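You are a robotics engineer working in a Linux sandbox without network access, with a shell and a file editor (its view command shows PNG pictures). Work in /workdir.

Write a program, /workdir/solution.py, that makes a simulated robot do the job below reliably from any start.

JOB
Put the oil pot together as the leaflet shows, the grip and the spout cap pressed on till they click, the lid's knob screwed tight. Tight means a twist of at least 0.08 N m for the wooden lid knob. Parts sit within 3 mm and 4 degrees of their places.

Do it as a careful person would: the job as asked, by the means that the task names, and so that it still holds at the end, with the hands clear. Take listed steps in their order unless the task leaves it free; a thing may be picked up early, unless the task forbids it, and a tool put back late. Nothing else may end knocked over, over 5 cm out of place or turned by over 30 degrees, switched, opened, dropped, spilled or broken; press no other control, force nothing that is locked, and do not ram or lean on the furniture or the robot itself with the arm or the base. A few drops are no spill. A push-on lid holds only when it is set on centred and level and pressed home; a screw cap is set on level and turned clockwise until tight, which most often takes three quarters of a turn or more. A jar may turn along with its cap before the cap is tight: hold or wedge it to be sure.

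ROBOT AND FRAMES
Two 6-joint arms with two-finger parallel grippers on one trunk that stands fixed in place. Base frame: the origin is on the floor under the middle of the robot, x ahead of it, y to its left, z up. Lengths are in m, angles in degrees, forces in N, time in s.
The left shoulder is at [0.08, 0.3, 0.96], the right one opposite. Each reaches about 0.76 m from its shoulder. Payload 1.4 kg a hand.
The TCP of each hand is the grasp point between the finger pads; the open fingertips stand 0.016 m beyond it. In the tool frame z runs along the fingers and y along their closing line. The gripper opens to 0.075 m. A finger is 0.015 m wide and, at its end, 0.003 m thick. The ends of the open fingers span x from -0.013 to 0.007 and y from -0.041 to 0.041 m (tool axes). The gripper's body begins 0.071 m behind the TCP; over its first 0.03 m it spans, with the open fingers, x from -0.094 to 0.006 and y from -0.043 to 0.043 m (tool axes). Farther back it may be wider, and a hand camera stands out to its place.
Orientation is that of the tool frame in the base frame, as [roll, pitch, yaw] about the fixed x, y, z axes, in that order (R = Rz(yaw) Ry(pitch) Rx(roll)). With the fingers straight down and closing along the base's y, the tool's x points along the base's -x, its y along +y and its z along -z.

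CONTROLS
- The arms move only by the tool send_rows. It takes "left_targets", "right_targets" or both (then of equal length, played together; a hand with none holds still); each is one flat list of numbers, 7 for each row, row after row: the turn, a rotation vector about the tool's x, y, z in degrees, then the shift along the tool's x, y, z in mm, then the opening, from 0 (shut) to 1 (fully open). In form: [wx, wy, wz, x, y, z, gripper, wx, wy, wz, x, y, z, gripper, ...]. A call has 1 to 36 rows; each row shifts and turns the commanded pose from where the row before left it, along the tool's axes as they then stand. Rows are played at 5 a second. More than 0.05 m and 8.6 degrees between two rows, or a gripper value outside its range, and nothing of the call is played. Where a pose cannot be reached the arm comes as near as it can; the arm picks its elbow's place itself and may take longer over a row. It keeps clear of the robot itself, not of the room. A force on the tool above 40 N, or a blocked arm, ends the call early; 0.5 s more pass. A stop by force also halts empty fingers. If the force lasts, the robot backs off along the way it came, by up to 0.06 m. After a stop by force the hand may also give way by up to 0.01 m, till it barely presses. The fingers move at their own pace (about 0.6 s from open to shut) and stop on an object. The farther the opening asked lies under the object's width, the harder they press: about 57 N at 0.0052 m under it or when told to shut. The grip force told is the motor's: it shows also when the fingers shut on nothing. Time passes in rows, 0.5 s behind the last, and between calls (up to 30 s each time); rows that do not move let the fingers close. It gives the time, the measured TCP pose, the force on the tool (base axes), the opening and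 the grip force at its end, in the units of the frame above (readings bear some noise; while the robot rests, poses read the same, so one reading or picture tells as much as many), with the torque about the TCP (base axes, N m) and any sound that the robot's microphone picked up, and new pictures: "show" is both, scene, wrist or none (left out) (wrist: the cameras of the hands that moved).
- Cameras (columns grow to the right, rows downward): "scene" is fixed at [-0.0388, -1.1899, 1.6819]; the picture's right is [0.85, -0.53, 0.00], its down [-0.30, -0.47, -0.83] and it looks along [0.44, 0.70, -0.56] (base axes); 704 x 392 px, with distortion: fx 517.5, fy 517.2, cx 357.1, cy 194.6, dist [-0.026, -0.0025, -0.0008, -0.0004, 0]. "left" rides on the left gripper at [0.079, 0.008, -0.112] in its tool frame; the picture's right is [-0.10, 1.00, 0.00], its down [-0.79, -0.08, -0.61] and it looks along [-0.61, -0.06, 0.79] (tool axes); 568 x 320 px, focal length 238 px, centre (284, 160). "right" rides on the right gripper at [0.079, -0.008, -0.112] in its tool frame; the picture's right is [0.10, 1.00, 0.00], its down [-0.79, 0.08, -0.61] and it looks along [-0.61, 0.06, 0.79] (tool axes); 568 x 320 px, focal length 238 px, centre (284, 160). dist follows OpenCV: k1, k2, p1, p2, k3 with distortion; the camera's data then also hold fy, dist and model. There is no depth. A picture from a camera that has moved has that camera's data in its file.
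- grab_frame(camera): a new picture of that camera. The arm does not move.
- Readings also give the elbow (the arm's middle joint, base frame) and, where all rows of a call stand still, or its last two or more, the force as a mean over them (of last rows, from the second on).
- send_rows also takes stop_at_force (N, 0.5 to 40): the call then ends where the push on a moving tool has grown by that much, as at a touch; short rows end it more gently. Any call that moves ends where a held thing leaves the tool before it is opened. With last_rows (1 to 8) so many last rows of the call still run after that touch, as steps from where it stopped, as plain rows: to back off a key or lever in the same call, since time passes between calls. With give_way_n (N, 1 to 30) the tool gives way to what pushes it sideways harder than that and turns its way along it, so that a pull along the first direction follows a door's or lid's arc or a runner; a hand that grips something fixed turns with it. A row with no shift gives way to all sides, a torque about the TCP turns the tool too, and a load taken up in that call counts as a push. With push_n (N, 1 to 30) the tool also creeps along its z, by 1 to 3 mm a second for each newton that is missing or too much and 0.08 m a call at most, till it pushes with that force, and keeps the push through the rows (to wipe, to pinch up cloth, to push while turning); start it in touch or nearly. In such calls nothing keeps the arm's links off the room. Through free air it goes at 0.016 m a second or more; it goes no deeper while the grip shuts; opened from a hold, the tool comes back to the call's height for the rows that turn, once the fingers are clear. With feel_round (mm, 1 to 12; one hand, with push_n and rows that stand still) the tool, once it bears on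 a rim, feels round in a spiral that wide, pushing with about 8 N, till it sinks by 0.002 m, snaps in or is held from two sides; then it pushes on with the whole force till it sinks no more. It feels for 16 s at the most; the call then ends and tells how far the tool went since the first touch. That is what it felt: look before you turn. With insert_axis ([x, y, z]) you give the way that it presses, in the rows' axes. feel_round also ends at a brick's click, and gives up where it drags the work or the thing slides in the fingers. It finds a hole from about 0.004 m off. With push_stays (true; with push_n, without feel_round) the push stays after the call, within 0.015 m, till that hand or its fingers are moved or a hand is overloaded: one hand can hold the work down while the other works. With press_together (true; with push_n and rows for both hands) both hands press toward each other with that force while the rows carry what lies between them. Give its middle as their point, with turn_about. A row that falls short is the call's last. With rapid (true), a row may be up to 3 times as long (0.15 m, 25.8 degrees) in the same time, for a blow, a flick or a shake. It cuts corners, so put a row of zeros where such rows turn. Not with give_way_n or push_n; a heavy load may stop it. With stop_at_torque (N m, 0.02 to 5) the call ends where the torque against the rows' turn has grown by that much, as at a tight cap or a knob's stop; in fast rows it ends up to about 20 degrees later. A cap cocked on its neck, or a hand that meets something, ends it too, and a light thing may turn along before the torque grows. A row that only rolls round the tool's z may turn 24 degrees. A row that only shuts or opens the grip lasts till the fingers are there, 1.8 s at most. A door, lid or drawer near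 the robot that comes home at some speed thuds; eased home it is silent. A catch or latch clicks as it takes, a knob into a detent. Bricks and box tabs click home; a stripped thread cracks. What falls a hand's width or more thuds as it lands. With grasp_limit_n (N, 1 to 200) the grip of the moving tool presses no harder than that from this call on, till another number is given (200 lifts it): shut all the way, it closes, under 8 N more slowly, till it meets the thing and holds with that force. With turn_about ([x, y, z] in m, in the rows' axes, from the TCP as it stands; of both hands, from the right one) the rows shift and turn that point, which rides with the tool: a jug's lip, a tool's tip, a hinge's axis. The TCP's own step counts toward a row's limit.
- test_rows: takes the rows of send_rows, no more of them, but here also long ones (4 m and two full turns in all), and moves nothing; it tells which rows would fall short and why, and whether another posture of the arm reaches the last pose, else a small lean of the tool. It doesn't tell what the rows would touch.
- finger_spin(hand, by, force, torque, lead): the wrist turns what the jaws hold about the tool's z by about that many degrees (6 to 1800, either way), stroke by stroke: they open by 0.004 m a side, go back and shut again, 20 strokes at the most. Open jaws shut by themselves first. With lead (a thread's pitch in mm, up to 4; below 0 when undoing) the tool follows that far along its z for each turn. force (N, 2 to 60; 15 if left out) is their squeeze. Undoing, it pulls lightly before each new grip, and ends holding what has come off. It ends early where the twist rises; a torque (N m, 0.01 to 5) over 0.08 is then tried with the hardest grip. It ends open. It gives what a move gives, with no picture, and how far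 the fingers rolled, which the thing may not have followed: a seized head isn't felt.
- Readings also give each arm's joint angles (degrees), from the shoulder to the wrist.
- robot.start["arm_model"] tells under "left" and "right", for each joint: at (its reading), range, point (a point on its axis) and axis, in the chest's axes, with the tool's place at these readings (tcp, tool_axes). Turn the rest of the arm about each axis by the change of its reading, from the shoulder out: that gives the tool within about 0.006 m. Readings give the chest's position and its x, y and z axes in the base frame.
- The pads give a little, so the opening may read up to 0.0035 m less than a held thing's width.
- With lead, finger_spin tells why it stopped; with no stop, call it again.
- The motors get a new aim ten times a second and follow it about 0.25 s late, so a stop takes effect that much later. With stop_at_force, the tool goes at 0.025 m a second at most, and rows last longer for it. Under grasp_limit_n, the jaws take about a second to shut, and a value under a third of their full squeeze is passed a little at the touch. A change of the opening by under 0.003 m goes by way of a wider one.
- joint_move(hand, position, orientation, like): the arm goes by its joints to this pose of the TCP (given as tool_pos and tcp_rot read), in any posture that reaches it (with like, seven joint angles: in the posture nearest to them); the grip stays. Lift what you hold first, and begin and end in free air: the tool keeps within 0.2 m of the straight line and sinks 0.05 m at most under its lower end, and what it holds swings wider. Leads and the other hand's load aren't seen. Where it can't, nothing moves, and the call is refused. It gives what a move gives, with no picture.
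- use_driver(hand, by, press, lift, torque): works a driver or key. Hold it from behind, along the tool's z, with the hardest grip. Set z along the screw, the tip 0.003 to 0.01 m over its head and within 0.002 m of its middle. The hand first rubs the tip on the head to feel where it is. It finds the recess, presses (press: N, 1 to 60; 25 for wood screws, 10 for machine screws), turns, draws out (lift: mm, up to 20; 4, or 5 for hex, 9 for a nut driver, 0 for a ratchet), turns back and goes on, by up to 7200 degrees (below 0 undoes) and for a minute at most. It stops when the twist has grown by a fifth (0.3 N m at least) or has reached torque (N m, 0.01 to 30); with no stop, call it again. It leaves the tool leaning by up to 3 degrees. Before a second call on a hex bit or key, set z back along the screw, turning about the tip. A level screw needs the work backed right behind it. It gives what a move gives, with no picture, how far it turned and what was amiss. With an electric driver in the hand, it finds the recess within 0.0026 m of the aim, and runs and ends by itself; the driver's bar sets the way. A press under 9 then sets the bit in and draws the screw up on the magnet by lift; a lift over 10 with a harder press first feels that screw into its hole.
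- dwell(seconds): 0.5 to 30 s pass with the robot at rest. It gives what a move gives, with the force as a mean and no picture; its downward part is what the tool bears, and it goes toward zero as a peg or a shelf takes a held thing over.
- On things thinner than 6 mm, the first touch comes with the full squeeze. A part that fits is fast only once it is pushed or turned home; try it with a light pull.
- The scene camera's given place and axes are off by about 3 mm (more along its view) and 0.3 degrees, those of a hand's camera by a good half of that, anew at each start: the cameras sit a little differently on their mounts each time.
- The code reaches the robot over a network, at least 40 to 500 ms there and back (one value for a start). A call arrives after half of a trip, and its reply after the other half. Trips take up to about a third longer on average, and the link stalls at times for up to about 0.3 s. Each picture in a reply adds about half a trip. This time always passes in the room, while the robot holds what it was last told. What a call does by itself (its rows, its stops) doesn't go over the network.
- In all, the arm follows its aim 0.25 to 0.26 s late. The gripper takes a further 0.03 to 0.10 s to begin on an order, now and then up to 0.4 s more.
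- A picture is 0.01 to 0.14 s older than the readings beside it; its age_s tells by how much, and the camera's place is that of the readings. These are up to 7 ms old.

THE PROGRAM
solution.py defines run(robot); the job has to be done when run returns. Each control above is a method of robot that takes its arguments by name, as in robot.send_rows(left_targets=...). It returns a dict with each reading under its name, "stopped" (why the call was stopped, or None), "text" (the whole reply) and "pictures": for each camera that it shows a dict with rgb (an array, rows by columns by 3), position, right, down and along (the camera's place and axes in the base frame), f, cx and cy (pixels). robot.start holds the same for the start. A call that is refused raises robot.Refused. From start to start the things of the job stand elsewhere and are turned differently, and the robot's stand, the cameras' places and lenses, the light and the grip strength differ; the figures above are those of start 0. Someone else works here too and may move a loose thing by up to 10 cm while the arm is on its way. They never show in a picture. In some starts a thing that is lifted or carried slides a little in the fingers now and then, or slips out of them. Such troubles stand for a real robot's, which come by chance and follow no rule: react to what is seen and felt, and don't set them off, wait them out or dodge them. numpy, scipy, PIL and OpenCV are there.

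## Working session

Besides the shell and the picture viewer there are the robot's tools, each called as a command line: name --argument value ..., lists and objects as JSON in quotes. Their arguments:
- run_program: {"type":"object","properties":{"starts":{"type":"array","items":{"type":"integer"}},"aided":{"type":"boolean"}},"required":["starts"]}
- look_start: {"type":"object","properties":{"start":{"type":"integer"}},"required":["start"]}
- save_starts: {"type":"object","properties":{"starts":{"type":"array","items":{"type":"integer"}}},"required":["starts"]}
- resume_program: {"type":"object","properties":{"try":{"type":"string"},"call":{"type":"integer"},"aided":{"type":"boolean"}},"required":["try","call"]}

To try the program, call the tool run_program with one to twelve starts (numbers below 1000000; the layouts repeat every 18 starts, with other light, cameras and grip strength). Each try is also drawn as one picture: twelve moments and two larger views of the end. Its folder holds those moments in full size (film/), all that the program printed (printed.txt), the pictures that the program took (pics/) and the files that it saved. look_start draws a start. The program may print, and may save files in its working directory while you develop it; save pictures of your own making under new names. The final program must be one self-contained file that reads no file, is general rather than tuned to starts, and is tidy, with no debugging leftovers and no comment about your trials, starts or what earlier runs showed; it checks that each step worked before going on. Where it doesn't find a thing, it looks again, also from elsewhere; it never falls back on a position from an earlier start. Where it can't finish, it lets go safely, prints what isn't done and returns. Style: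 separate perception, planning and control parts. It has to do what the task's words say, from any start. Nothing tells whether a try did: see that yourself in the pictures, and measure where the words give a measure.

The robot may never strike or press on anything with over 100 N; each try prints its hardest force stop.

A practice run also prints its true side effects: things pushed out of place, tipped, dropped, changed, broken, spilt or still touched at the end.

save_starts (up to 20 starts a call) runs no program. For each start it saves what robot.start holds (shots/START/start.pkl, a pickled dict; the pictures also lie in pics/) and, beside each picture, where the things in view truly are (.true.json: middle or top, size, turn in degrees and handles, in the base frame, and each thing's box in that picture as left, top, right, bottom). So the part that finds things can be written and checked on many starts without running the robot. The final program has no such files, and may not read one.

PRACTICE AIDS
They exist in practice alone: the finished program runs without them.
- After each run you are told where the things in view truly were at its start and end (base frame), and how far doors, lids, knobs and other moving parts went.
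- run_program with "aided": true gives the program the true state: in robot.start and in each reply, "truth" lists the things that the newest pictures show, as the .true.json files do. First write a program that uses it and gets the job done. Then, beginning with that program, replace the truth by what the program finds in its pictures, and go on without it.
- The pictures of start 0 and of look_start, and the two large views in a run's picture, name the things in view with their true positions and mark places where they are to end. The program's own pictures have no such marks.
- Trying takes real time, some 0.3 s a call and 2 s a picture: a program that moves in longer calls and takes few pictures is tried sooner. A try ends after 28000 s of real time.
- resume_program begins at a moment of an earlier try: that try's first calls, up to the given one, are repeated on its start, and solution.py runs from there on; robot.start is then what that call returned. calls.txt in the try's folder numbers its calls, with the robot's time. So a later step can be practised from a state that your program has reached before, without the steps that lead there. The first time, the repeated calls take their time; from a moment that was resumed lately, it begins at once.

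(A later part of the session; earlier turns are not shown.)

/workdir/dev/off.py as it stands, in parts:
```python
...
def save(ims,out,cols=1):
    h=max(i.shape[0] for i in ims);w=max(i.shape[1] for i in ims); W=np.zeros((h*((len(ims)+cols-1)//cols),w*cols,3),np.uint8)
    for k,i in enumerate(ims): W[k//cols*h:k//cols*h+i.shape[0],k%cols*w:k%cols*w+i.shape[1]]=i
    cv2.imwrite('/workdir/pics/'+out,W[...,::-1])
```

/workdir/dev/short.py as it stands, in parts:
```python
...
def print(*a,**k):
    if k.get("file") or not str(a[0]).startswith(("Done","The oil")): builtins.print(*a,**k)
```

run_program --starts '[274,275,276,277,278,279,280,281,282,283,284,285]'

```text
start 274: the program ran to its end; ended at 1030 s after 517 calls; force stops 0; side effects: none; picture: runs/047_start274/film.png
truly, at the start (base frame, m): oil pot middle [0.462, -0.133, 0.838], turned 178.0 degrees; filter cup middle [0.504, 0.034, 0.827], turned -70.0 degrees; charcoal cartridge middle [0.505, -0.393, 0.809], turned -114.0 degrees; mesh strainer middle [0.497, -0.269, 0.8], turned -90.0 degrees; oil pot lid middle [0.453, 0.343, 0.805], turned -108.0 degrees; wooden lid knob middle [0.47, -0.458, 0.801], turned 145.0 degrees; wooden grip middle [0.368, 0.081, 0.821], turned 137.0 degrees; spout cap middle [0.396, 0.009, 0.797], turned -163.0 degrees; chilli middle [0.645, -0.35, 0.813], turned -96.0 degrees; green prep board middle [0.47, -0.064, 0.784], turned -90.0 degrees; chilli middle [0.685, -0.35, 0.812], turned -82.0 degrees; white bowl with a dark rim middle [0.68, 0.2, 0.81], turned -90.0 degrees; top drawer middle [0.571, 0.132, 0.672], slid to 0.0 (shut 0.0, open 0.475); right knob of the stove middle [0.625, 0.55, 0.832], turned to 0.0 degrees (shut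 0.0, open 160.0); garlic bulb middle [0.75, -0.3, 0.828], turned -90.0 degrees; wooden board middle [0.75, -0.345, 0.791], turned 0.0 degrees
truly, at the end (base frame, m): oil pot middle [0.463, -0.133, 0.838], turned 178.0 degrees; filter cup middle [0.472, -0.134, 0.871], turned -77.0 degrees; mesh strainer middle [0.471, -0.121, 0.9], turned 179.0 degrees; oil pot lid middle [0.472, -0.134, 0.924], turned 136.0 degrees; wooden lid knob middle [0.472, -0.134, 0.945], turned 174.0 degrees; wooden grip middle [0.373, -0.13, 0.843], turned 111.0 degrees; spout cap middle [0.554, -0.137, 0.879], turned 177.0 degrees; chilli middle [0.645, -0.35, 0.813], turned -96.0 degrees; right knob of the stove middle [0.625, 0.55, 0.832], turned to 0.0 degrees (shut 0.0, open 160.0); green prep board middle [0.471, -0.064, 0.784], turned -90.0 degrees; chilli middle [0.685, -0.35, 0.812], turned -82.0 degrees
truly, parts that move: top drawer slides from 0 (shut) to 475 (open) mm: 0 at the start, 0 to 0 on the way, 0 at the end; right knob of the stove turns from 0 (shut) to 160 (open) degrees: 0 at the start, 0 to 0 on the way, 0 at the end; second drawer slides from 0 (shut) to 475 (open) mm: 0 at the start, 0 to 0 on the way, 0 at the end; dry goods cupboard door turns from 0 (shut) to 108 (open) degrees: 0 at the start, 0 to 0 on the way, 0 at the end; third drawer slides from 0 (shut) to 475 (open) mm: 0 at the start, 0 to 0 on the way, 0 at the end
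Done: find the parts.
Done: put the grip on.
Done: put the cap on.
Done: put the cup on.
Done: put the cartridge on.
Done: put the strainer on.
Done: put the lid on.
Done: put the knob on.
Done: screw the knob tight.
Done: set the strainer and the lid straight.
The oil pot is put together.

start 275: the program ran to its end; ended at 1001 s after 491 calls; force stops 0; side effects: none; picture: runs/047_start275/film.png
truly, at the start (base frame, m): oil pot middle [0.446, -0.057, 0.838], turned -89.0 degrees; filter cup middle [0.453, 0.145, 0.827], turned -89.0 degrees; charcoal cartridge middle [0.322, -0.242, 0.809], turned 46.0 degrees; mesh strainer middle [0.446, -0.254, 0.8], turned -178.0 degrees; oil pot lid middle [0.36, 0.309, 0.805], turned 26.0 degrees; wooden lid knob middle [0.429, -0.385, 0.801], turned 19.0 degrees; wooden grip middle [0.312, -0.11, 0.821], turned -82.0 degrees; spout cap middle [0.344, 0.133, 0.797], turned -113.0 degrees; green prep board middle [0.416, -0.05, 0.784], turned -89.0 degrees; white bowl with a dark rim middle [0.63, 0.2, 0.81], turned -90.0 degrees; right knob of the stove middle [0.575, 0.55, 0.832], turned to 0.0 degrees (shut 0.0, open 160.0)
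truly, at the end (base frame, m): oil pot middle [0.446, -0.057, 0.838], turned -90.0 degrees; filter cup middle [0.447, -0.049, 0.871], turned -68.0 degrees; mesh strainer middle [0.432, -0.05, 0.9], turned -90.0 degrees; oil pot lid middle [0.445, -0.051, 0.924], turned -29.0 degrees; wooden lid knob middle [0.445, -0.051, 0.945], turned 49.0 degrees; wooden grip middle [0.446, -0.147, 0.843], turned -105.0 degrees; spout cap middle [0.445, 0.034, 0.879], turned -77.0 degrees; chilli middle [0.595, -0.35, 0.813], turned -96.0 degrees; right knob of the stove middle [0.575, 0.55, 0.832], turned to 0.0 degrees (shut 0.0, open 160.0); chilli middle [0.635, -0.35, 0.812], turned -82.0 degrees; green prep board middle [0.416, -0.051, 0.784], turned -89.0 degrees; white bowl with a dark rim middle [0.63, 0.2, 0.81], turned -90.0 degrees
truly, parts that move: right knob of the stove turns from 0 (shut) to 160 (open) degrees: 0 at the start, 0 to 0 on the way, 0 at the end; top drawer slides from 0 (shut) to 475 (open) mm: 0 at the start, 0 to 0 on the way, 0 at the end; second drawer slides from 0 (shut) to 475 (open) mm: 0 at the start, 0 to 0 on the way, 0 at the end; third drawer slides from 0 (shut) to 475 (open) mm: 0 at the start, 0 to 0 on the way, 0 at the end; dry goods cupboard door turns from 0 (shut) to 108 (open) degrees: 0 at the start, 0 to 0 on the way, 0 at the end
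Done: find the parts.
Done: put the grip on.
Done: put the cap on.
Setback: the cup does not go in.
Done: put the cup on.
Done: put the cartridge on.
Done: put the strainer on.
Done: put the lid on.
Done: put the knob on.
Done: screw the knob tight.
Done: set the strainer and the lid straight.
The oil pot is put together.

start 276: the program ran to its end; ended at 1117 s after 531 calls; force stops 0; side effects: none; picture: runs/047_start276/film.png
truly, at the start (base frame, m): oil pot middle [0.531, -0.035, 0.838], turned 178.0 degrees; filter cup middle [0.56, 0.145, 0.827], turned -90.0 degrees; charcoal cartridge middle [0.427, -0.312, 0.809], turned -96.0 degrees; mesh strainer middle [0.552, -0.383, 0.8], turned -92.0 degrees; oil pot lid middle [0.508, 0.314, 0.805], turned -122.0 degrees; wooden lid knob middle [0.43, -0.409, 0.801], turned 34.0 degrees; wooden grip middle [0.451, 0.177, 0.821], turned -3.0 degrees; spout cap middle [0.428, -0.222, 0.797], turned 26.0 degrees; green prep board middle [0.52, -0.05, 0.784], turned -90.0 degrees; chilli middle [0.695, -0.35, 0.813], turned -96.0 degrees; chilli middle [0.735, -0.35, 0.812], turned -82.0 degrees; garlic bulb middle [0.8, -0.3, 0.828], turned -90.0 degrees; wooden board middle [0.8, -0.345, 0.791], turned 0.0 degrees; oil pot leaflet middle [0.765, -0.055, 0.9], turned -90.0 degrees; dry goods cupboard door middle [0.419, -0.296, 0.448], turned to 0.0 degrees (shut 0.0, open 108.0)
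truly, at the end (base frame, m): oil pot middle [0.531, -0.037, 0.838], turned 180.0 degrees; filter cup middle [0.537, -0.036, 0.871], turned -93.0 degrees; mesh strainer middle [0.537, -0.023, 0.9], turned 180.0 degrees; oil pot lid middle [0.536, -0.038, 0.924], turned -165.0 degrees; wooden lid knob middle [0.536, -0.038, 0.945], turned 71.0 degrees; wooden grip middle [0.441, -0.036, 0.843], turned -15.0 degrees; spout cap middle [0.622, -0.038, 0.879], turned 43.0 degrees; right knob of the stove middle [0.675, 0.55, 0.832], turned to 0.0 degrees (shut 0.0, open 160.0)
truly, parts that move: dry goods cupboard door turns from 0 (shut) to 108 (open) degrees: 0 at the start, 0 to 0 on the way, 0 at the end; right knob of the stove turns from 0 (shut) to 160 (open) degrees: 0 at the start, 0 to 0 on the way, 0 at the end; top drawer slides from 0 (shut) to 475 (open) mm: 0 at the start, 0 to 0 on the way, 0 at the end; second drawer slides from 0 (shut) to 475 (open) mm: 0 at the start, 0 to 0 on the way, 0 at the end; third drawer slides from 0 (shut) to 475 (open) mm: 0 at the start, 0 to 0 on the way, 0 at the end
Done: find the parts.
Done: put the grip on.
Done: put the cap on.
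Done: put the cup on.
Done: put the cartridge on.
Done: put the strainer on.
Done: put the lid on.
Done: put the knob on.
Done: screw the knob tight.
Done: set the strainer and the lid straight.
The oil pot is put together.

start 277: the program ran to its end; ended at 1099 s after 519 calls; force stops 0; side effects: none; picture: runs/047_start277/film.png
truly, at the start (base frame, m): oil pot middle [0.5, 0.043, 0.838], turned -90.0 degrees; filter cup middle [0.53, 0.228, 0.827], turned 173.0 degrees; charcoal cartridge middle [0.501, -0.259, 0.809], turned 77.0 degrees; mesh strainer middle [0.497, -0.155, 0.8], turned -90.0 degrees; oil pot lid middle [0.42, 0.457, 0.805], turned 26.0 degrees; wooden lid knob middle [0.423, -0.316, 0.801], turned 170.0 degrees; wooden grip middle [0.396, -0.119, 0.821], turned -178.0 degrees; spout cap middle [0.384, -0.215, 0.797], turned 43.0 degrees; chilli middle [0.645, -0.25, 0.813], turned -96.0 degrees; chilli middle [0.685, -0.25, 0.812], turned -82.0 degrees; green prep board middle [0.47, 0.05, 0.784], turned -90.0 degrees; wooden board middle [0.75, -0.245, 0.791], turned 0.0 degrees; garlic bulb middle [0.75, -0.2, 0.828], turned -90.0 degrees; ginger root middle [0.84, -0.245, 0.816], turned -70.0 degrees; dry goods cupboard door middle [0.369, -0.196, 0.448], turned to 0.0 degrees (shut 0.0, open 108.0)
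truly, at the end (base frame, m): oil pot middle [0.5, 0.043, 0.838], turned -90.0 degrees; filter cup middle [0.501, 0.048, 0.871], turned 142.0 degrees; mesh strainer middle [0.487, 0.047, 0.9], turned -90.0 degrees; oil pot lid middle [0.5, 0.049, 0.924], turned -75.0 degrees; wooden lid knob middle [0.5, 0.049, 0.945], turned -165.0 degrees; wooden grip middle [0.5, -0.047, 0.843], turned 171.0 degrees; spout cap middle [0.501, 0.134, 0.879], turned 79.0 degrees; chilli middle [0.645, -0.25, 0.813], turned -96.0 degrees; green prep board middle [0.47, 0.05, 0.784], turned -90.0 degrees
truly, parts that move: dry goods cupboard door turns from 0 (shut) to 108 (open) degrees: 0 at the start, 0 to 0 on the way, 0 at the end; right knob of the stove turns from 0 (shut) to 160 (open) degrees: 0 at the start, 0 to 0 on the way, 0 at the end; top drawer slides from 0 (shut) to 475 (open) mm: 0 at the start, 0 to 0 on the way, 0 at the end; second drawer slides from 0 (shut) to 475 (open) mm: 0 at the start, 0 to 0 on the way, 0 at the end
Done: find the parts.
Done: put the grip on.
Done: put the cap on.
Done: put the cup on.
Done: put the cartridge on.
Done: put the strainer on.
Done: put the lid on.
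Done: put the knob on.
Done: screw the knob tight.
Done: set the strainer and the lid straight.
The oil pot is put together.

start 278: the program ran to its end; ended at 940 s after 469 calls; force stops 0; side effects: none; picture: runs/047_start278/film.png
truly, at the start (base frame, m): oil pot middle [0.502, -0.143, 0.838], turned -90.0 degrees; filter cup middle [0.511, 0.059, 0.827], turned -90.0 degrees; charcoal cartridge middle [0.384, -0.343, 0.809], turned -79.0 degrees; mesh strainer middle [0.499, -0.341, 0.8], turned -90.0 degrees; oil pot lid middle [0.415, 0.258, 0.805], turned -108.0 degrees; wooden lid knob middle [0.53, -0.446, 0.801], turned 42.0 degrees; wooden grip middle [0.376, -0.084, 0.821], turned 169.0 degrees; spout cap middle [0.423, -0.424, 0.797], turned 98.0 degrees; right knob of the stove middle [0.625, 0.45, 0.832], turned to 0.0 degrees (shut 0.0, open 160.0)
truly, at the end (base frame, m): oil pot middle [0.502, -0.143, 0.838], turned -90.0 degrees; filter cup middle [0.501, -0.135, 0.871], turned -110.0 degrees; mesh strainer middle [0.488, -0.136, 0.9], turned -92.0 degrees; oil pot lid middle [0.502, -0.136, 0.924], turned -158.0 degrees; wooden lid knob middle [0.502, -0.136, 0.945], turned 65.0 degrees; wooden grip middle [0.502, -0.233, 0.843], turned 146.0 degrees; spout cap middle [0.503, -0.052, 0.879], turned 139.0 degrees; green prep board middle [0.472, -0.136, 0.784], turned -90.0 degrees; right knob of the stove middle [0.625, 0.45, 0.832], turned to 0.0 degrees (shut 0.0, open 160.0); chilli middle [0.645, -0.45, 0.813], turned -96.0 degrees; chilli middle [0.685, -0.45, 0.812], turned -82.0 degrees
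truly, parts that move: right knob of the stove turns from 0 (shut) to 160 (open) degrees: 0 at the start, 0 to 0 on the way, 0 at the end; top drawer slides from 0 (shut) to 475 (open) mm: 0 at the start, 0 to 0 on the way, 0 at the end; second drawer slides from 0 (shut) to 475 (open) mm: 0 at the start, 0 to 0 on the way, 0 at the end; dry goods cupboard door turns from 0 (shut) to 108 (open) degrees: 0 at the start, 0 to 0 on the way, 0 at the end
Done: find the parts.
Done: put the grip on.
Done: put the cap on.
Done: put the cup on.
Done: put the cartridge on.
Done: put the strainer on.
Done: put the lid on.
Done: put the knob on.
Done: screw the knob tight.
Done: set the strainer and the lid straight.
The oil pot is put together.

start 279: the program ran to its end; ended at 972 s after 473 calls; force stops 0; side effects: none; picture: runs/047_start279/film.png
truly, at the start (base frame, m): oil pot middle [0.401, 0.04, 0.838], turned -90.0 degrees; filter cup middle [0.418, 0.23, 0.827], turned 76.0 degrees; charcoal cartridge middle [0.442, -0.234, 0.809], turned 150.0 degrees; mesh strainer middle [0.283, -0.193, 0.8], turned -27.0 degrees; oil pot lid middle [0.317, 0.431, 0.805], turned -144.0 degrees; wooden lid knob middle [0.289, -0.342, 0.801], turned -149.0 degrees; wooden grip middle [0.464, -0.104, 0.821], turned -151.0 degrees; spout cap middle [0.285, 0.031, 0.797], turned 129.0 degrees; chilli middle [0.545, -0.25, 0.813], turned -96.0 degrees; chilli middle [0.585, -0.25, 0.812], turned -82.0 degrees; wooden board middle [0.65, -0.245, 0.791], turned 0.0 degrees; garlic bulb middle [0.65, -0.2, 0.828], turned -90.0 degrees; green prep board middle [0.371, 0.048, 0.784], turned -90.0 degrees; ginger root middle [0.74, -0.245, 0.816],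 turned -70.0 degrees; oil pot leaflet middle [0.615, 0.045, 0.9], turned -90.0 degrees; white bowl with a dark rim middle [0.58, 0.3, 0.81], turned -90.0 degrees
truly, at the end (base frame, m): oil pot middle [0.402, 0.041, 0.838], turned -91.0 degrees; filter cup middle [0.402, 0.049, 0.871], turned 43.0 degrees; mesh strainer middle [0.389, 0.048, 0.9], turned -90.0 degrees; oil pot lid middle [0.403, 0.048, 0.924], turned 142.0 degrees; wooden lid knob middle [0.403, 0.048, 0.945], turned -66.0 degrees; wooden grip middle [0.4, -0.049, 0.843], turned -99.0 degrees; chilli middle [0.545, -0.25, 0.813], turned -96.0 degrees; white bowl with a dark rim middle [0.58, 0.3, 0.81], turned -90.0 degrees; chilli middle [0.585, -0.25, 0.812], turned -82.0 degrees; right knob of the stove middle [0.525, 0.65, 0.832], turned to 0.0 degrees (shut 0.0, open 160.0); green prep board middle [0.371, 0.048, 0.784], turned -90.0 degrees; wooden board middle [0.65, -0.245, 0.791], turned 0.0 degrees; saucepan middle [0.652, 0.526, 0.967], turned -125.0 degrees; garlic bulb middle [0.65, -0.2, 0.828], turned -90.0 degrees
truly, parts that move: right knob of the stove turns from 0 (shut) to 160 (open) degrees: 0 at the start, 0 to 0 on the way, 0 at the end; top drawer slides from 0 (shut) to 475 (open) mm: 0 at the start, 0 to 0 on the way, 0 at the end; second drawer slides from 0 (shut) to 475 (open) mm: 0 at the start, 0 to 0 on the way, 0 at the end; dry goods cupboard door turns from 0 (shut) to 108 (open) degrees: 0 at the start, 0 to 0 on the way, 0 at the end
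Done: find the parts.
Done: put the grip on.
Setback: the cap is not where it was.
Done: put the cap on.
Done: put the cup on.
Done: put the cartridge on.
Done: put the strainer on.
Done: put the lid on.
Done: put the knob on.
Done: screw the knob tight.
Done: set the strainer and the lid straight.
The oil pot is put together.

start 280: the program ran to its end; ended at 1182 s after 625 calls; force stops 0; side effects: none; picture: runs/047_start280/film.png
truly, at the start (base frame, m): oil pot middle [0.578, -0.061, 0.838], turned 100.0 degrees; filter cup middle [0.541, 0.193, 0.827], turned -174.0 degrees; charcoal cartridge middle [0.437, -0.463, 0.806], turned 19.0 degrees; mesh strainer middle [0.562, -0.397, 0.8], turned 16.0 degrees; oil pot lid middle [0.52, 0.361, 0.804], turned 75.0 degrees; wooden lid knob middle [0.421, -0.215, 0.801], turned 102.0 degrees; wooden grip middle [0.543, -0.241, 0.821], turned -11.0 degrees; spout cap middle [0.391, -0.065, 0.791], turned 90.0 degrees
truly, at the end (base frame, m): oil pot middle [0.579, -0.062, 0.838], turned 102.0 degrees; filter cup middle [0.581, -0.068, 0.871], turned 161.0 degrees; mesh strainer middle [0.593, -0.066, 0.9], turned 106.0 degrees; oil pot lid middle [0.581, -0.07, 0.924], turned -8.0 degrees; wooden lid knob middle [0.581, -0.07, 0.945], turned 104.0 degrees; wooden grip middle [0.56, 0.026, 0.843], turned -12.0 degrees; spout cap middle [0.597, -0.151, 0.879], turned 5.0 degrees
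truly, parts that move: right knob of the stove turns from 0 (shut) to 160 (open) degrees: 0 at the start, 0 to 0 on the way, 0 at the end; top drawer slides from 0 (shut) to 475 (open) mm: 0 at the start, 0 to 0 on the way, 0 at the end; dry goods cupboard door turns from 0 (shut) to 108 (open) degrees: 0 at the start, 0 to 0 on the way, 0 at the end; second drawer slides from 0 (shut) to 475 (open) mm: 0 at the start, 0 to 0 on the way, 0 at the end; third drawer slides from 0 (shut) to 475 (open) mm: 0 at the start, 0 to 0 on the way, 0 at the end
Done: find the parts.
Done: put the grip on.
Done: put the cap on.
Done: put the cup on.
Setback: the cartridge cannot be made out.
Done: put the cartridge on.
Setback: the right hand is at the end of its reach.
Setback: stopped in row 3 (right hand): the held thing left the tool; the commanded pose is now the measured one.
Done: put the strainer on.
Done: put the lid on.
Done: put the knob on.
Done: screw the knob tight.
Done: set the strainer and the lid straight.
The oil pot is put together.

start 281: the program ran to its end; ended at 975 s after 527 calls; force stops 0; side effects: none; picture: runs/047_start281/film.png
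truly, at the start (base frame, m): oil pot middle [0.55, -0.007, 0.838], turned -90.0 degrees; filter cup middle [0.559, 0.195, 0.827], turned -90.0 degrees; charcoal cartridge middle [0.429, -0.212, 0.809], turned 175.0 degrees; mesh strainer middle [0.549, -0.205, 0.8], turned -90.0 degrees; oil pot lid middle [0.465, 0.392, 0.805], turned -68.0 degrees; wooden lid knob middle [0.568, -0.422, 0.795], turned 153.0 degrees; wooden grip middle [0.436, 0.057, 0.821], turned 72.0 degrees; spout cap middle [0.396, -0.002, 0.789], turned -60.0 degrees; chilli middle [0.695, -0.3, 0.813], turned -96.0 degrees; green prep board middle [0.52, 0.0, 0.784], turned -90.0 degrees; chilli middle [0.735, -0.3, 0.812], turned -82.0 degrees; garlic bulb middle [0.8, -0.25, 0.828], turned -90.0 degrees; wooden board middle [0.8, -0.295, 0.791], turned 0.0 degrees; dry goods cupboard door middle [0.419, -0.246, 0.448], turned to 0.0 degrees (shut 0.0, open 108.0)
truly, at the end (base frame, m): oil pot middle [0.551, -0.006, 0.838], turned -90.0 degrees; filter cup middle [0.552, 0.002, 0.871], turned -116.0 degrees; mesh strainer middle [0.538, 0.001, 0.9], turned -89.0 degrees; oil pot lid middle [0.55, 0.001, 0.924], turned -112.0 degrees; wooden lid knob middle [0.55, 0.001, 0.945], turned -100.0 degrees; wooden grip middle [0.551, -0.096, 0.843], turned 43.0 degrees; spout cap middle [0.551, 0.085, 0.879], turned -49.0 degrees
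truly, parts that move: dry goods cupboard door turns from 0 (shut) to 108 (open) degrees: 0 at the start, 0 to 0 on the way, 0 at the end; right knob of the stove turns from 0 (shut) to 160 (open) degrees: 0 at the start, 0 to 0 on the way, 0 at the end; top drawer slides from 0 (shut) to 475 (open) mm: 0 at the start, 0 to 0 on the way, 0 at the end; second drawer slides from 0 (shut) to 475 (open) mm: 0 at the start, 0 to 0 on the way, 0 at the end; third drawer slides from 0 (shut) to 475 (open) mm: 0 at the start, 0 to 0 on the way, 0 at the end; right pan cupboard door turns from 0 (shut) to 108 (open) degrees: 0 at the start, 0 to 0 on the way, 0 at the end
Done: find the parts.
Done: put the grip on.
Done: put the cap on.
Done: put the cup on.
Done: put the cartridge on.
Setback: the fingers missed the strainer.
Done: put the strainer on.
Done: put the lid on.
Done: put the knob on.
Done: screw the knob tight.
Done: set the strainer and the lid straight.
The oil pot is put together.

start 282: the program ran to its end; ended at 1235 s after 545 calls; force stops 0; side effects: none; picture: runs/047_start282/film.png
truly, at the start (base frame, m): oil pot middle [0.5, -0.107, 0.838], turned -90.0 degrees; filter cup middle [0.51, 0.095, 0.827], turned -90.0 degrees; charcoal cartridge middle [0.526, -0.468, 0.809], turned 108.0 degrees; mesh strainer middle [0.481, -0.322, 0.8], turned 19.0 degrees; oil pot lid middle [0.39, 0.267, 0.805], turned 63.0 degrees; wooden lid knob middle [0.393, -0.485, 0.801], turned -4.0 degrees; wooden grip middle [0.411, 0.158, 0.821], turned 51.0 degrees; spout cap middle [0.414, 0.097, 0.797], turned -32.0 degrees; green prep board middle [0.47, -0.1, 0.784], turned -90.0 degrees; right knob of the stove middle [0.625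, 0.5, 0.832], turned to 0.0 degrees (shut 0.0, open 160.0)
truly, at the end (base frame, m): oil pot middle [0.502, -0.108, 0.838], turned -91.0 degrees; filter cup middle [0.5, -0.1, 0.871], turned -113.0 degrees; mesh strainer middle [0.488, -0.101, 0.9], turned -91.0 degrees; oil pot lid middle [0.501, -0.101, 0.924], turned 21.0 degrees; wooden lid knob middle [0.501, -0.101, 0.945], turned 44.0 degrees; wooden grip middle [0.501, -0.198, 0.843], turned 13.0 degrees; spout cap middle [0.502, -0.017, 0.879], turned -68.0 degrees; right knob of the stove middle [0.625, 0.5, 0.832], turned to 0.0 degrees (shut 0.0, open 160.0); green prep board middle [0.47, -0.1, 0.784], turned -90.0 degrees; chilli middle [0.645, -0.4, 0.813], turned -96.0 degrees; chilli middle [0.685, -0.4, 0.812], turned -82.0 degrees
truly, parts that move: right knob of the stove turns from 0 (shut) to 160 (open) degrees: 0 at the start, 0 to 0 on the way, 0 at the end; top drawer slides from 0 (shut) to 475 (open) mm: 0 at the start, 0 to 0 on the way, 0 at the end; second drawer slides from 0 (shut) to 475 (open) mm: 0 at the start, 0 to 0 on the way, 0 at the end; third drawer slides from 0 (shut) to 475 (open) mm: 0 at the start, 0 to 0 on the way, 0 at the end; dry goods cupboard door turns from 0 (shut) to 108 (open) degrees: 0 at the start, 0 to 0 on the way, 0 at the end; right pan cupboard door turns from 0 (shut) to 108 (open) degrees: 0 at the start, 0 to 0 on the way, 0 at the end
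Done: find the parts.
Done: put the grip on.
Done: put the cap on.
Done: put the cup on.
Done: put the cartridge on.
Done: put the strainer on.
Done: put the lid on.
Done: put the knob on.
Done: screw the knob tight.
Done: set the strainer and the lid straight.
The oil pot is put together.

start 283: the program ran to its end; ended at 890 s after 468 calls; force stops 0; side effects: none; picture: runs/047_start283/film.png
truly, at the start (base frame, m): oil pot middle [0.55, -0.057, 0.838], turned -90.0 degrees; filter cup middle [0.548, 0.149, 0.827], turned 86.0 degrees; charcoal cartridge middle [0.56, -0.409, 0.809], turned -81.0 degrees; mesh strainer middle [0.547, -0.255, 0.8], turned -90.0 degrees; oil pot lid middle [0.442, 0.338, 0.805], turned 79.0 degrees; wooden lid knob middle [0.445, -0.271, 0.801], turned -107.0 degrees; wooden grip middle [0.442, -0.026, 0.821], turned -27.0 degrees; spout cap middle [0.447, 0.036, 0.797], turned -74.0 degrees; green prep board middle [0.52, -0.05, 0.784], turned -90.0 degrees; chilli middle [0.695, -0.35, 0.813], turned -96.0 degrees; chilli middle [0.735, -0.35, 0.812], turned -82.0 degrees; top drawer middle [0.621, 0.132, 0.672], slid to 0.0 (shut 0.0, open 0.475); white bowl with a dark rim middle [0.73, 0.2, 0.81], turned -90.0 degrees; right knob of the stove middle [0.675, 0.55, 0.832], turned to 0.0 degrees (shut 0.0, open 160.0); garlic bulb middle [0.8, -0.3, 0.828], turned -90.0 degrees; wooden board middle [0.8, -0.345, 0.791], turned 0.0 degrees
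truly, at the end (base frame, m): oil pot middle [0.55, -0.057, 0.838], turned -90.0 degrees; filter cup middle [0.551, -0.049, 0.871], turned 71.0 degrees; mesh strainer middle [0.537, -0.048, 0.9], turned -89.0 degrees; oil pot lid middle [0.549, -0.049, 0.924], turned 30.0 degrees; wooden lid knob middle [0.549, -0.049, 0.945], turned -77.0 degrees; wooden grip middle [0.549, -0.147, 0.843], turned -23.0 degrees; spout cap middle [0.55, 0.034, 0.879], turned -62.0 degrees
truly, parts that move: top drawer slides from 0 (shut) to 475 (open) mm: 0 at the start, 0 to 0 on the way, 0 at the end; right knob of the stove turns from 0 (shut) to 160 (open) degrees: 0 at the start, 0 to 0 on the way, 0 at the end; second drawer slides from 0 (shut) to 475 (open) mm: 0 at the start, 0 to 0 on the way, 0 at the end; third drawer slides from 0 (shut) to 475 (open) mm: 0 at the start, 0 to 0 on the way, 0 at the end; dry goods cupboard door turns from 0 (shut) to 108 (open) degrees: 0 at the start, 0 to 0 on the way, 0 at the end; right pan cupboard door turns from 0 (shut) to 108 (open) degrees: 0 at the start, 0 to 0 on the way, 0 at the end
Done: find the parts.
Done: put the grip on.
Done: put the cap on.
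Done: put the cup on.
Done: put the cartridge on.
Done: put the strainer on.
Done: put the lid on.
Done: put the knob on.
Done: screw the knob tight.
Done: set the strainer and the lid straight.
The oil pot is put together.

start 284: the program ran to its end; ended at 1092 s after 501 calls; force stops 0; side effects: none; picture: runs/047_start284/film.png
truly, at the start (base frame, m): oil pot middle [0.503, 0.005, 0.838], turned -90.0 degrees; filter cup middle [0.512, 0.207, 0.827], turned -90.0 degrees; charcoal cartridge middle [0.395, -0.04, 0.809], turned 4.0 degrees; mesh strainer middle [0.498, -0.189, 0.8], turned 5.0 degrees; oil pot lid middle [0.471, 0.386, 0.805], turned 158.0 degrees; wooden lid knob middle [0.379, -0.19, 0.801], turned -168.0 degrees; wooden grip middle [0.422, 0.175, 0.821], turned -172.0 degrees; spout cap middle [0.398, -0.259, 0.797], turned 171.0 degrees; chilli middle [0.645, -0.3, 0.813], turned -96.0 degrees; chilli middle [0.685, -0.3, 0.812], turned -82.0 degrees; green prep board middle [0.473, 0.012, 0.784], turned -90.0 degrees; garlic bulb middle [0.75, -0.25, 0.828], turned -90.0 degrees; wooden board middle [0.75, -0.295, 0.791], turned 0.0 degrees; oil pot leaflet middle [0.715, -0.005, 0.9], turned -90.0 degrees; white bowl with a dark rim middle [0.68, 0.25, 0.81], turned -90.0 degrees; dry goods cupboard door middle [0.369, -0.246, 0.448], turned to 0.0 degrees (shut 0.0, open 108.0)
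truly, at the end (base frame, m): oil pot middle [0.503, 0.004, 0.838], turned -89.0 degrees; filter cup middle [0.504, 0.01, 0.871], turned -111.0 degrees; mesh strainer middle [0.488, 0.01, 0.9], turned -91.0 degrees; oil pot lid middle [0.502, 0.009, 0.924], turned 99.0 degrees; wooden lid knob middle [0.502, 0.009, 0.945], turned -167.0 degrees; wooden grip middle [0.504, -0.086, 0.843], turned 164.0 degrees; chilli middle [0.645, -0.3, 0.813], turned -96.0 degrees; right knob of the stove middle [0.625, 0.6, 0.832], turned to 0.0 degrees (shut 0.0, open 160.0); chilli middle [0.685, -0.3, 0.812], turned -82.0 degrees
truly, parts that move: dry goods cupboard door turns from 0 (shut) to 108 (open) degrees: 0 at the start, 0 to 0 on the way, 0 at the end; right knob of the stove turns from 0 (shut) to 160 (open) degrees: 0 at the start, 0 to 0 on the way, 0 at the end; top drawer slides from 0 (shut) to 475 (open) mm: 0 at the start, 0 to 0 on the way, 0 at the end; second drawer slides from 0 (shut) to 475 (open) mm: 0 at the start, 0 to 0 on the way, 0 at the end; third drawer slides from 0 (shut) to 475 (open) mm: 0 at the start, 0 to 0 on the way, 0 at the end
Done: find the parts.
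Done: put the grip on.
Done: put the cap on.
Done: put the cup on.
Done: put the cartridge on.
Setback: stopped in row 12 (right hand): the held thing left the tool; the commanded pose is now the measured one.
Done: put the strainer on.
Done: put the lid on.
Done: put the knob on.
Done: screw the knob tight.
Done: set the strainer and the lid straight.
The oil pot is put together.

start 285: the program ran to its end; ended at 1115 s after 521 calls; force stops 0; side effects: none; picture: runs/047_start285/film.png
truly, at the start (base frame, m): oil pot middle [0.493, -0.058, 0.838], turned -89.0 degrees; filter cup middle [0.499, 0.144, 0.827], turned -89.0 degrees; charcoal cartridge middle [0.467, -0.436, 0.809], turned -127.0 degrees; mesh strainer middle [0.518, -0.295, 0.8], turned -170.0 degrees; oil pot lid middle [0.484, 0.298, 0.805], turned -103.0 degrees; wooden lid knob middle [0.388, -0.248, 0.801], turned 149.0 degrees; wooden grip middle [0.357, 0.237, 0.821], turned -56.0 degrees; spout cap middle [0.377, -0.062, 0.797], turned -48.0 degrees; green prep board middle [0.463, -0.052, 0.784], turned -89.0 degrees
truly, at the end (base frame, m): oil pot middle [0.494, -0.058, 0.838], turned -90.0 degrees; filter cup middle [0.495, -0.051, 0.871], turned -98.0 degrees; mesh strainer middle [0.48, -0.052, 0.9], turned -90.0 degrees; oil pot lid middle [0.493, -0.052, 0.924], turned -155.0 degrees; wooden lid knob middle [0.493, -0.052, 0.945], turned 157.0 degrees; wooden grip middle [0.494, -0.148, 0.843], turned -67.0 degrees; spout cap middle [0.493, 0.033, 0.879], turned 0.0 degrees; chilli middle [0.645, -0.35, 0.813], turned -96.0 degrees; right knob of the stove middle [0.625, 0.55, 0.832], turned to 0.0 degrees (shut 0.0, open 160.0); green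 prep board middle [0.463, -0.052, 0.784], turned -89.0 degrees; chilli middle [0.685, -0.35, 0.812], turned -82.0 degrees
truly, parts that move: right knob of the stove turns from 0 (shut) to 160 (open) degrees: 0 at the start, 0 to 0 on the way, 0 at the end; top drawer slides from 0 (shut) to 475 (open) mm: 0 at the start, 0 to 0 on the way, 0 at the end; second drawer slides from 0 (shut) to 475 (open) mm: 0 at the start, 0 to 0 on the way, 0 at the end; dry goods cupboard door turns from 0 (shut) to 108 (open) degrees: 0 at the start, 0 to 0 on the way, 0 at the end
Done: find the parts.
Setback: the grip does not go on.
Done: put the grip on.
Done: put the cap on.
Done: put the cup on.
Done: put the cartridge on.
Done: put the strainer on.
Done: put the lid on.
Done: put the knob on.
Done: screw the knob tight.
Done: set the strainer and the lid straight.
The oil pot is put together.
```

```bash
cd /workdir && python dev/meas.py <<'E'
274 463 -133 178 472 -134 471 -121 179 472 -134
275 446 -57 -90 447 -49 432 -50 -90 445 -51
276 531 -37 180 537 -36 537 -23 180 536 -38
277 500 43 -90 501 48 487 47 -90 500 49
278 502 -143 -90 501 -135 488 -136 -92 502 -136
279 402 41 -91 402 49 389 48 -90 403 48
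280 579 -62 102 581 -68 593 -66 106 581 -70
281 551 -6 -90 552 2 538 1 -89 550 1
282 502 -108 -91 500 -100 488 -101 -91 501 -101
283 550 -57 -90 551 -49 537 -48 -89 549 -49
284 503 4 -89 504 10 488 10 -91 502 9
285 494 -58 -90 495 -51 480 -52 -90 493 -52
E
python - <<'E'
import numpy as np
print('280 pot yaw from grip and cap',np.degrees(np.arctan2(26+151,560-597)))
E
tail -75 runs/047_start280/calls.txt | cut -c1-110 | awk 'NR%1==0' | grep -v "^$" | tail -60 | cut -c1-100; ls runs/047_start280/pics | grep png | tail -16 | tr '\n' ' '; sed -n '/def find_tab/,/def misfit/p' src/e_scene.py
```

```text
274 cup 2.1 strainer 1.5 lid 2.1 mm; strainer turn 1
275 cup 1.4 strainer 0.5 lid 1.4 mm; strainer turn 0
276 cup 1.4 strainer 1.1 lid 2.2 mm; strainer turn 0
277 cup 2.2 strainer 3.0 lid 1.0 mm; strainer turn 0
278 cup 1.4 strainer 0.7 lid 0.0 mm; strainer turn -2
279 cup 1.0 strainer 0.4 lid 0.9 mm; strainer turn 1
280 cup 1.0 strainer 1.0 lid 1.3 mm; strainer turn 4
281 cup 1.4 strainer 0.6 lid 1.0 mm; strainer turn 1
282 cup 2.3 strainer 0.7 lid 1.1 mm; strainer turn 0
283 cup 1.4 strainer 2.3 lid 1.4 mm; strainer turn 1
284 cup 1.5 strainer 1.9 lid 2.2 mm; strainer turn -2
285 cup 1.0 strainer 1.1 lid 1.4 mm; strainer turn 0
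280 pot yaw from grip and cap 101.80706342159856
566 1064.5 s send_rows
567 1065.3 s send_rows
568 1066.9 s send_rows
569 1067.7 s send_rows
570 1070.5 s send_rows
571 1074.0 s send_rows
572 1076.5 s send_rows
573 1077.7 s send_rows
574 1079.1 s send_rows
575 1079.9 s send_rows
576 1080.7 s send_rows
577 1081.5 s send_rows
578 1083.6 s send_rows
579 1084.5 s send_rows
580 1087.3 s send_rows
581 1088.5 s send_rows
582 1089.7 s send_rows
583 1091.3 s send_rows
584 1092.9 s send_rows
585 1093.8 s send_rows
586 1096.5 s send_rows
587 1097.3 s send_rows
588 1101.1 s send_rows
589 1101.9 s send_rows
590 1107.8 s send_rows
591 1113.5 s send_rows
592 1114.3 s send_rows
593 1123.3 s send_rows
594 1128.8 s send_rows
595 1129.6 s send_rows
596 1131.2 s send_rows
597 1132.0 s send_rows
598 1133.9 s send_rows
599 1134.7 s send_rows
600 1135.5 s send_rows
601 1136.3 s send_rows
602 1138.0 s send_rows
603 1139.0 s send_rows
604 1139.8 s send_rows
605 1140.6 s send_rows
606 1141.4 s send_rows
607 1142.2 s send_rows
608 1143.1 s send_rows
609 1143.9 s send_rows
610 1144.7 s send_rows
611 1145.5 s send_rows
612 1146.3 s send_rows
613 1147.2 s send_rows
614 1148.4 s send_rows
615 1150.0 s send_rows
616 1152.5 s send_rows
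617 1153.3 s send_rows
618 1156.1 s send_rows
619 1156.9 s send_rows
620 1160.9 s send_rows
621 1161.7 s send_rows
622 1167.6 s send_rows
623 1173.3 s send_rows
624 1174.1 s send_rows
625 1181.8 s send_rows
585_right.png 596_right.png 604_right.png 613_right.png 621_right.png 631_right.png 637_right.png 639_right.png 641_right.png 644_left.png 648_right.png 650_right.png 670_right.png 672_right.png 674_right.png 677_left.png     def find_tab(self, views):
        """Measures the strainer under the lid by its tab. Tells whether the pictures show that plainly."""
        if not self.find_turn("strainer", views):
            return False
        self.loosen("strainer", spread(0, 0, 0, 2))
        for view in views:
            fit = self.fit(view, "strainer", self.setting(view), 4)
            if fit and fit.share > 0.5:
                self.fuse(view, "strainer", fit, self.GATE)
        return True

    def find_lie(self, name, views):
        """Finds how a round part stands or lies. Tells whether that is plain."""
        views = [(view, self.setting(view)) for view in views[:3]]
        if not views:
            return False
        spot, trials = self.floor(self.middle(name)), []
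        for way in resting_ways(name):
            trial = copy.copy(self)
            trial.mean, trial.covariance, trial.local = self.mean.copy(), self.covariance.copy(), dict(self.local)
            trial.set_down(name, shifted(way, spot), 6)
            for view, setting in views:
                trial.confirm(view, name, setting, 12)
            fits = [fit for fit in (trial.fit(view, name, setting, 2) for view, setting in views) if fit]
            share = sum(fit.count for fit in fits) / (sum(fit.sought for fit in fits) + 5)
            trials.append((sum(fit.likeness for fit in fits), share, trial))
            if trials[0][1] > 0.85 and name not in self.dropped and name not in SQUAT:
                break
        score, share, best = max(trials, key=lambda item: item[0])
        self.mean, self.covariance, self.local = best.mean, best.covariance, best.local
        rivals = [item[0] for item in trials if tilt_of(inverse(best.pose(name)) @ item[2].pose(name)) > 25 * DEG]
        return share > 0.55 and is_plain(score, max(rivals, default=0), 1.06, 0.1)

    def make_sure(self, name):
        """Tries to settle the turn or the lie of a part that was found. Tells whether it is settled."""
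        finds = [self.find_turn if len(SHAPES[name].plates) else self.find_lie]
        if name == "strainer" and (name in self.dropped or self.is_upturned(name)):
            finds.insert(0, self.find_lie)
        if name in self.unsure and all(find(name, self.recent_views(name)) for find in finds):
            del self.unsure[name]
        return name not in self.unsure

    def is_upturned(self, name):
        """Whether the part is the strainer, and has to be turned over before it can go on."""
        return name == "strainer" and tilt_of(self.pose(name)) > 60 * DEG

    def is_covered(self, name):
        return name == self.carrier.get("lid")

    def is_tracked(self, name):
        """Whether the part's place is known, and enough of it shows there to be fitted."""
        if name not in self.local or self.is_covered(name):
            return False
        return not (self.carrier[name] in self.unsure and SEATS[name].foot[0])

    def study(self, view):
        """Checks each known part against the picture, and seeks nearby those that have left their places.

        Gives the verdict on each part.
        """
        setting = self.setting(view)
        verdicts = {name: self.confirm(view, name, setting) for name in SHAPES if self.is_tracked(name)}
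        for name in list(verdicts):
            if self.carrier[name] in HANDS and verdicts[name] is False and view.camera in HANDS:
                self.slacken(name, 4)
                verdicts[name] = self.confirm(view, name, setting)
            elif (not self.carrier[name] and self.stack_verdict(name, verdicts) is False
                  and tilt_of(self.pose(name)) < 30 * DEG):
                nearby = self.pose(name)[:2, 3] + np.array([[-0.14], [0.14]])
                verdicts[name] = self.search(view, name, np.clip(nearby, *self.worktop(name)))
        for name in self.local:
            verdict = self.stack_verdict(name, verdicts)
            if verdict is not None and (verdict or view.camera in HANDS):
                self.doubts[name] = 0 if verdict else self.doubts.get(name, 0) + 1
        return verdicts

    def stack_verdict(self, name, verdicts):
        """The verdict on the part's stack as a whole."""
        stack = [verdicts.get(part) for part in self.stack(name)]
        return True if True in stack else False if False in stack else None

    def is_missing(self, name):
        """Whether the part was never found or was lost, or pictures have repeatedly failed to show it."""
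        return name not in self.local or (self.carrier[name] not in HANDS and self.doubts.get(name, 0) > 1)

    def misfit(self, name):
```

```bash
cd /workdir && python - <<'E'
from PIL import Image, ImageDraw
import glob
fs=sorted(glob.glob('runs/047_start280/pics/*.png'))[-10:]+sorted(glob.glob('runs/047_start277/pics/*.png'))[-2:]
W=Image.new('RGB',(568*3,320*4))
for i,f in enumerate(fs):
    im=Image.open(f).convert('RGB').rotate(180); ImageDraw.Draw(im).text((3,3),f[9:],fill=(255,255,0)); W.paste(im,(568*(i%3),320*(i//3)))
W.save('/tmp/m.png')
E
ls runs/047_start277/pics | grep png | tail -16 | tr '\n' ' '; cat runs/047_start280/pics/670_right.json | tr -d ' \n' | cut -c1-600; echo; sed -n '/def find_turn/,/def find_tab/p' src/e_scene.py
```

```text
494_left.png 496_left.png 498_left.png 502_right.png 505_left.png 507_left.png 526_left.png 528_left.png 531_left.png 534_right.png 537_left.png 539_left.png 562_left.png 564_left.png 566_left.png 569_right.png {"position":[0.4386,-0.1496,1.007],"right":[-0.4725,0.8789,-0.0669],"down":[0.1103,0.1342,0.9848],"along":[0.8744,0.4579,-0.1604],"f":237.5,"cx":284.0,"cy":160.0,"age_s":0.129}

    def find_turn(self, name, views):
        """Finds which way the pot's handle or the strainer's tab points. Tells whether that is plain."""
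        turns = (np.arange(-60, 60, 0.75) if self.carrier[name] else np.arange(0, 360, 3)) * DEG
        scores = np.zeros(len(turns))
        shape = self.whole(name)
        for view in views:
            pose, others = self.in_view(view, name)[0], self.apart(view, name, self.setting(view))
            for i, turn in enumerate(turns):
                edges = visible_edges(view, shape, pose @ upright((0, 0, 0), turn), others, shape.radius + 4 * MM)
                edges = select(edges, view.shows(edges.pixels))
                if len(edges.points):
                    scores[i] += edge_evidence(view, shape, edges)
        best = scores.argmax()
        rival = scores[np.abs(wrapped(turns - turns[best])) > 12 * DEG].max()
        least, ratio, lead = (7, 1.3, 5) if self.carrier[name] else (4, 1.6, 7)
        plain = is_plain(scores[best], rival, ratio, lead) and scores[best] > least
        if plain:
            self.turn(name, turns[best])
            self.loosen(name, spread(0, 0, 0, (turns[1] - turns[0]) / DEG))
        return plain

    def find_tab(self, views):
```

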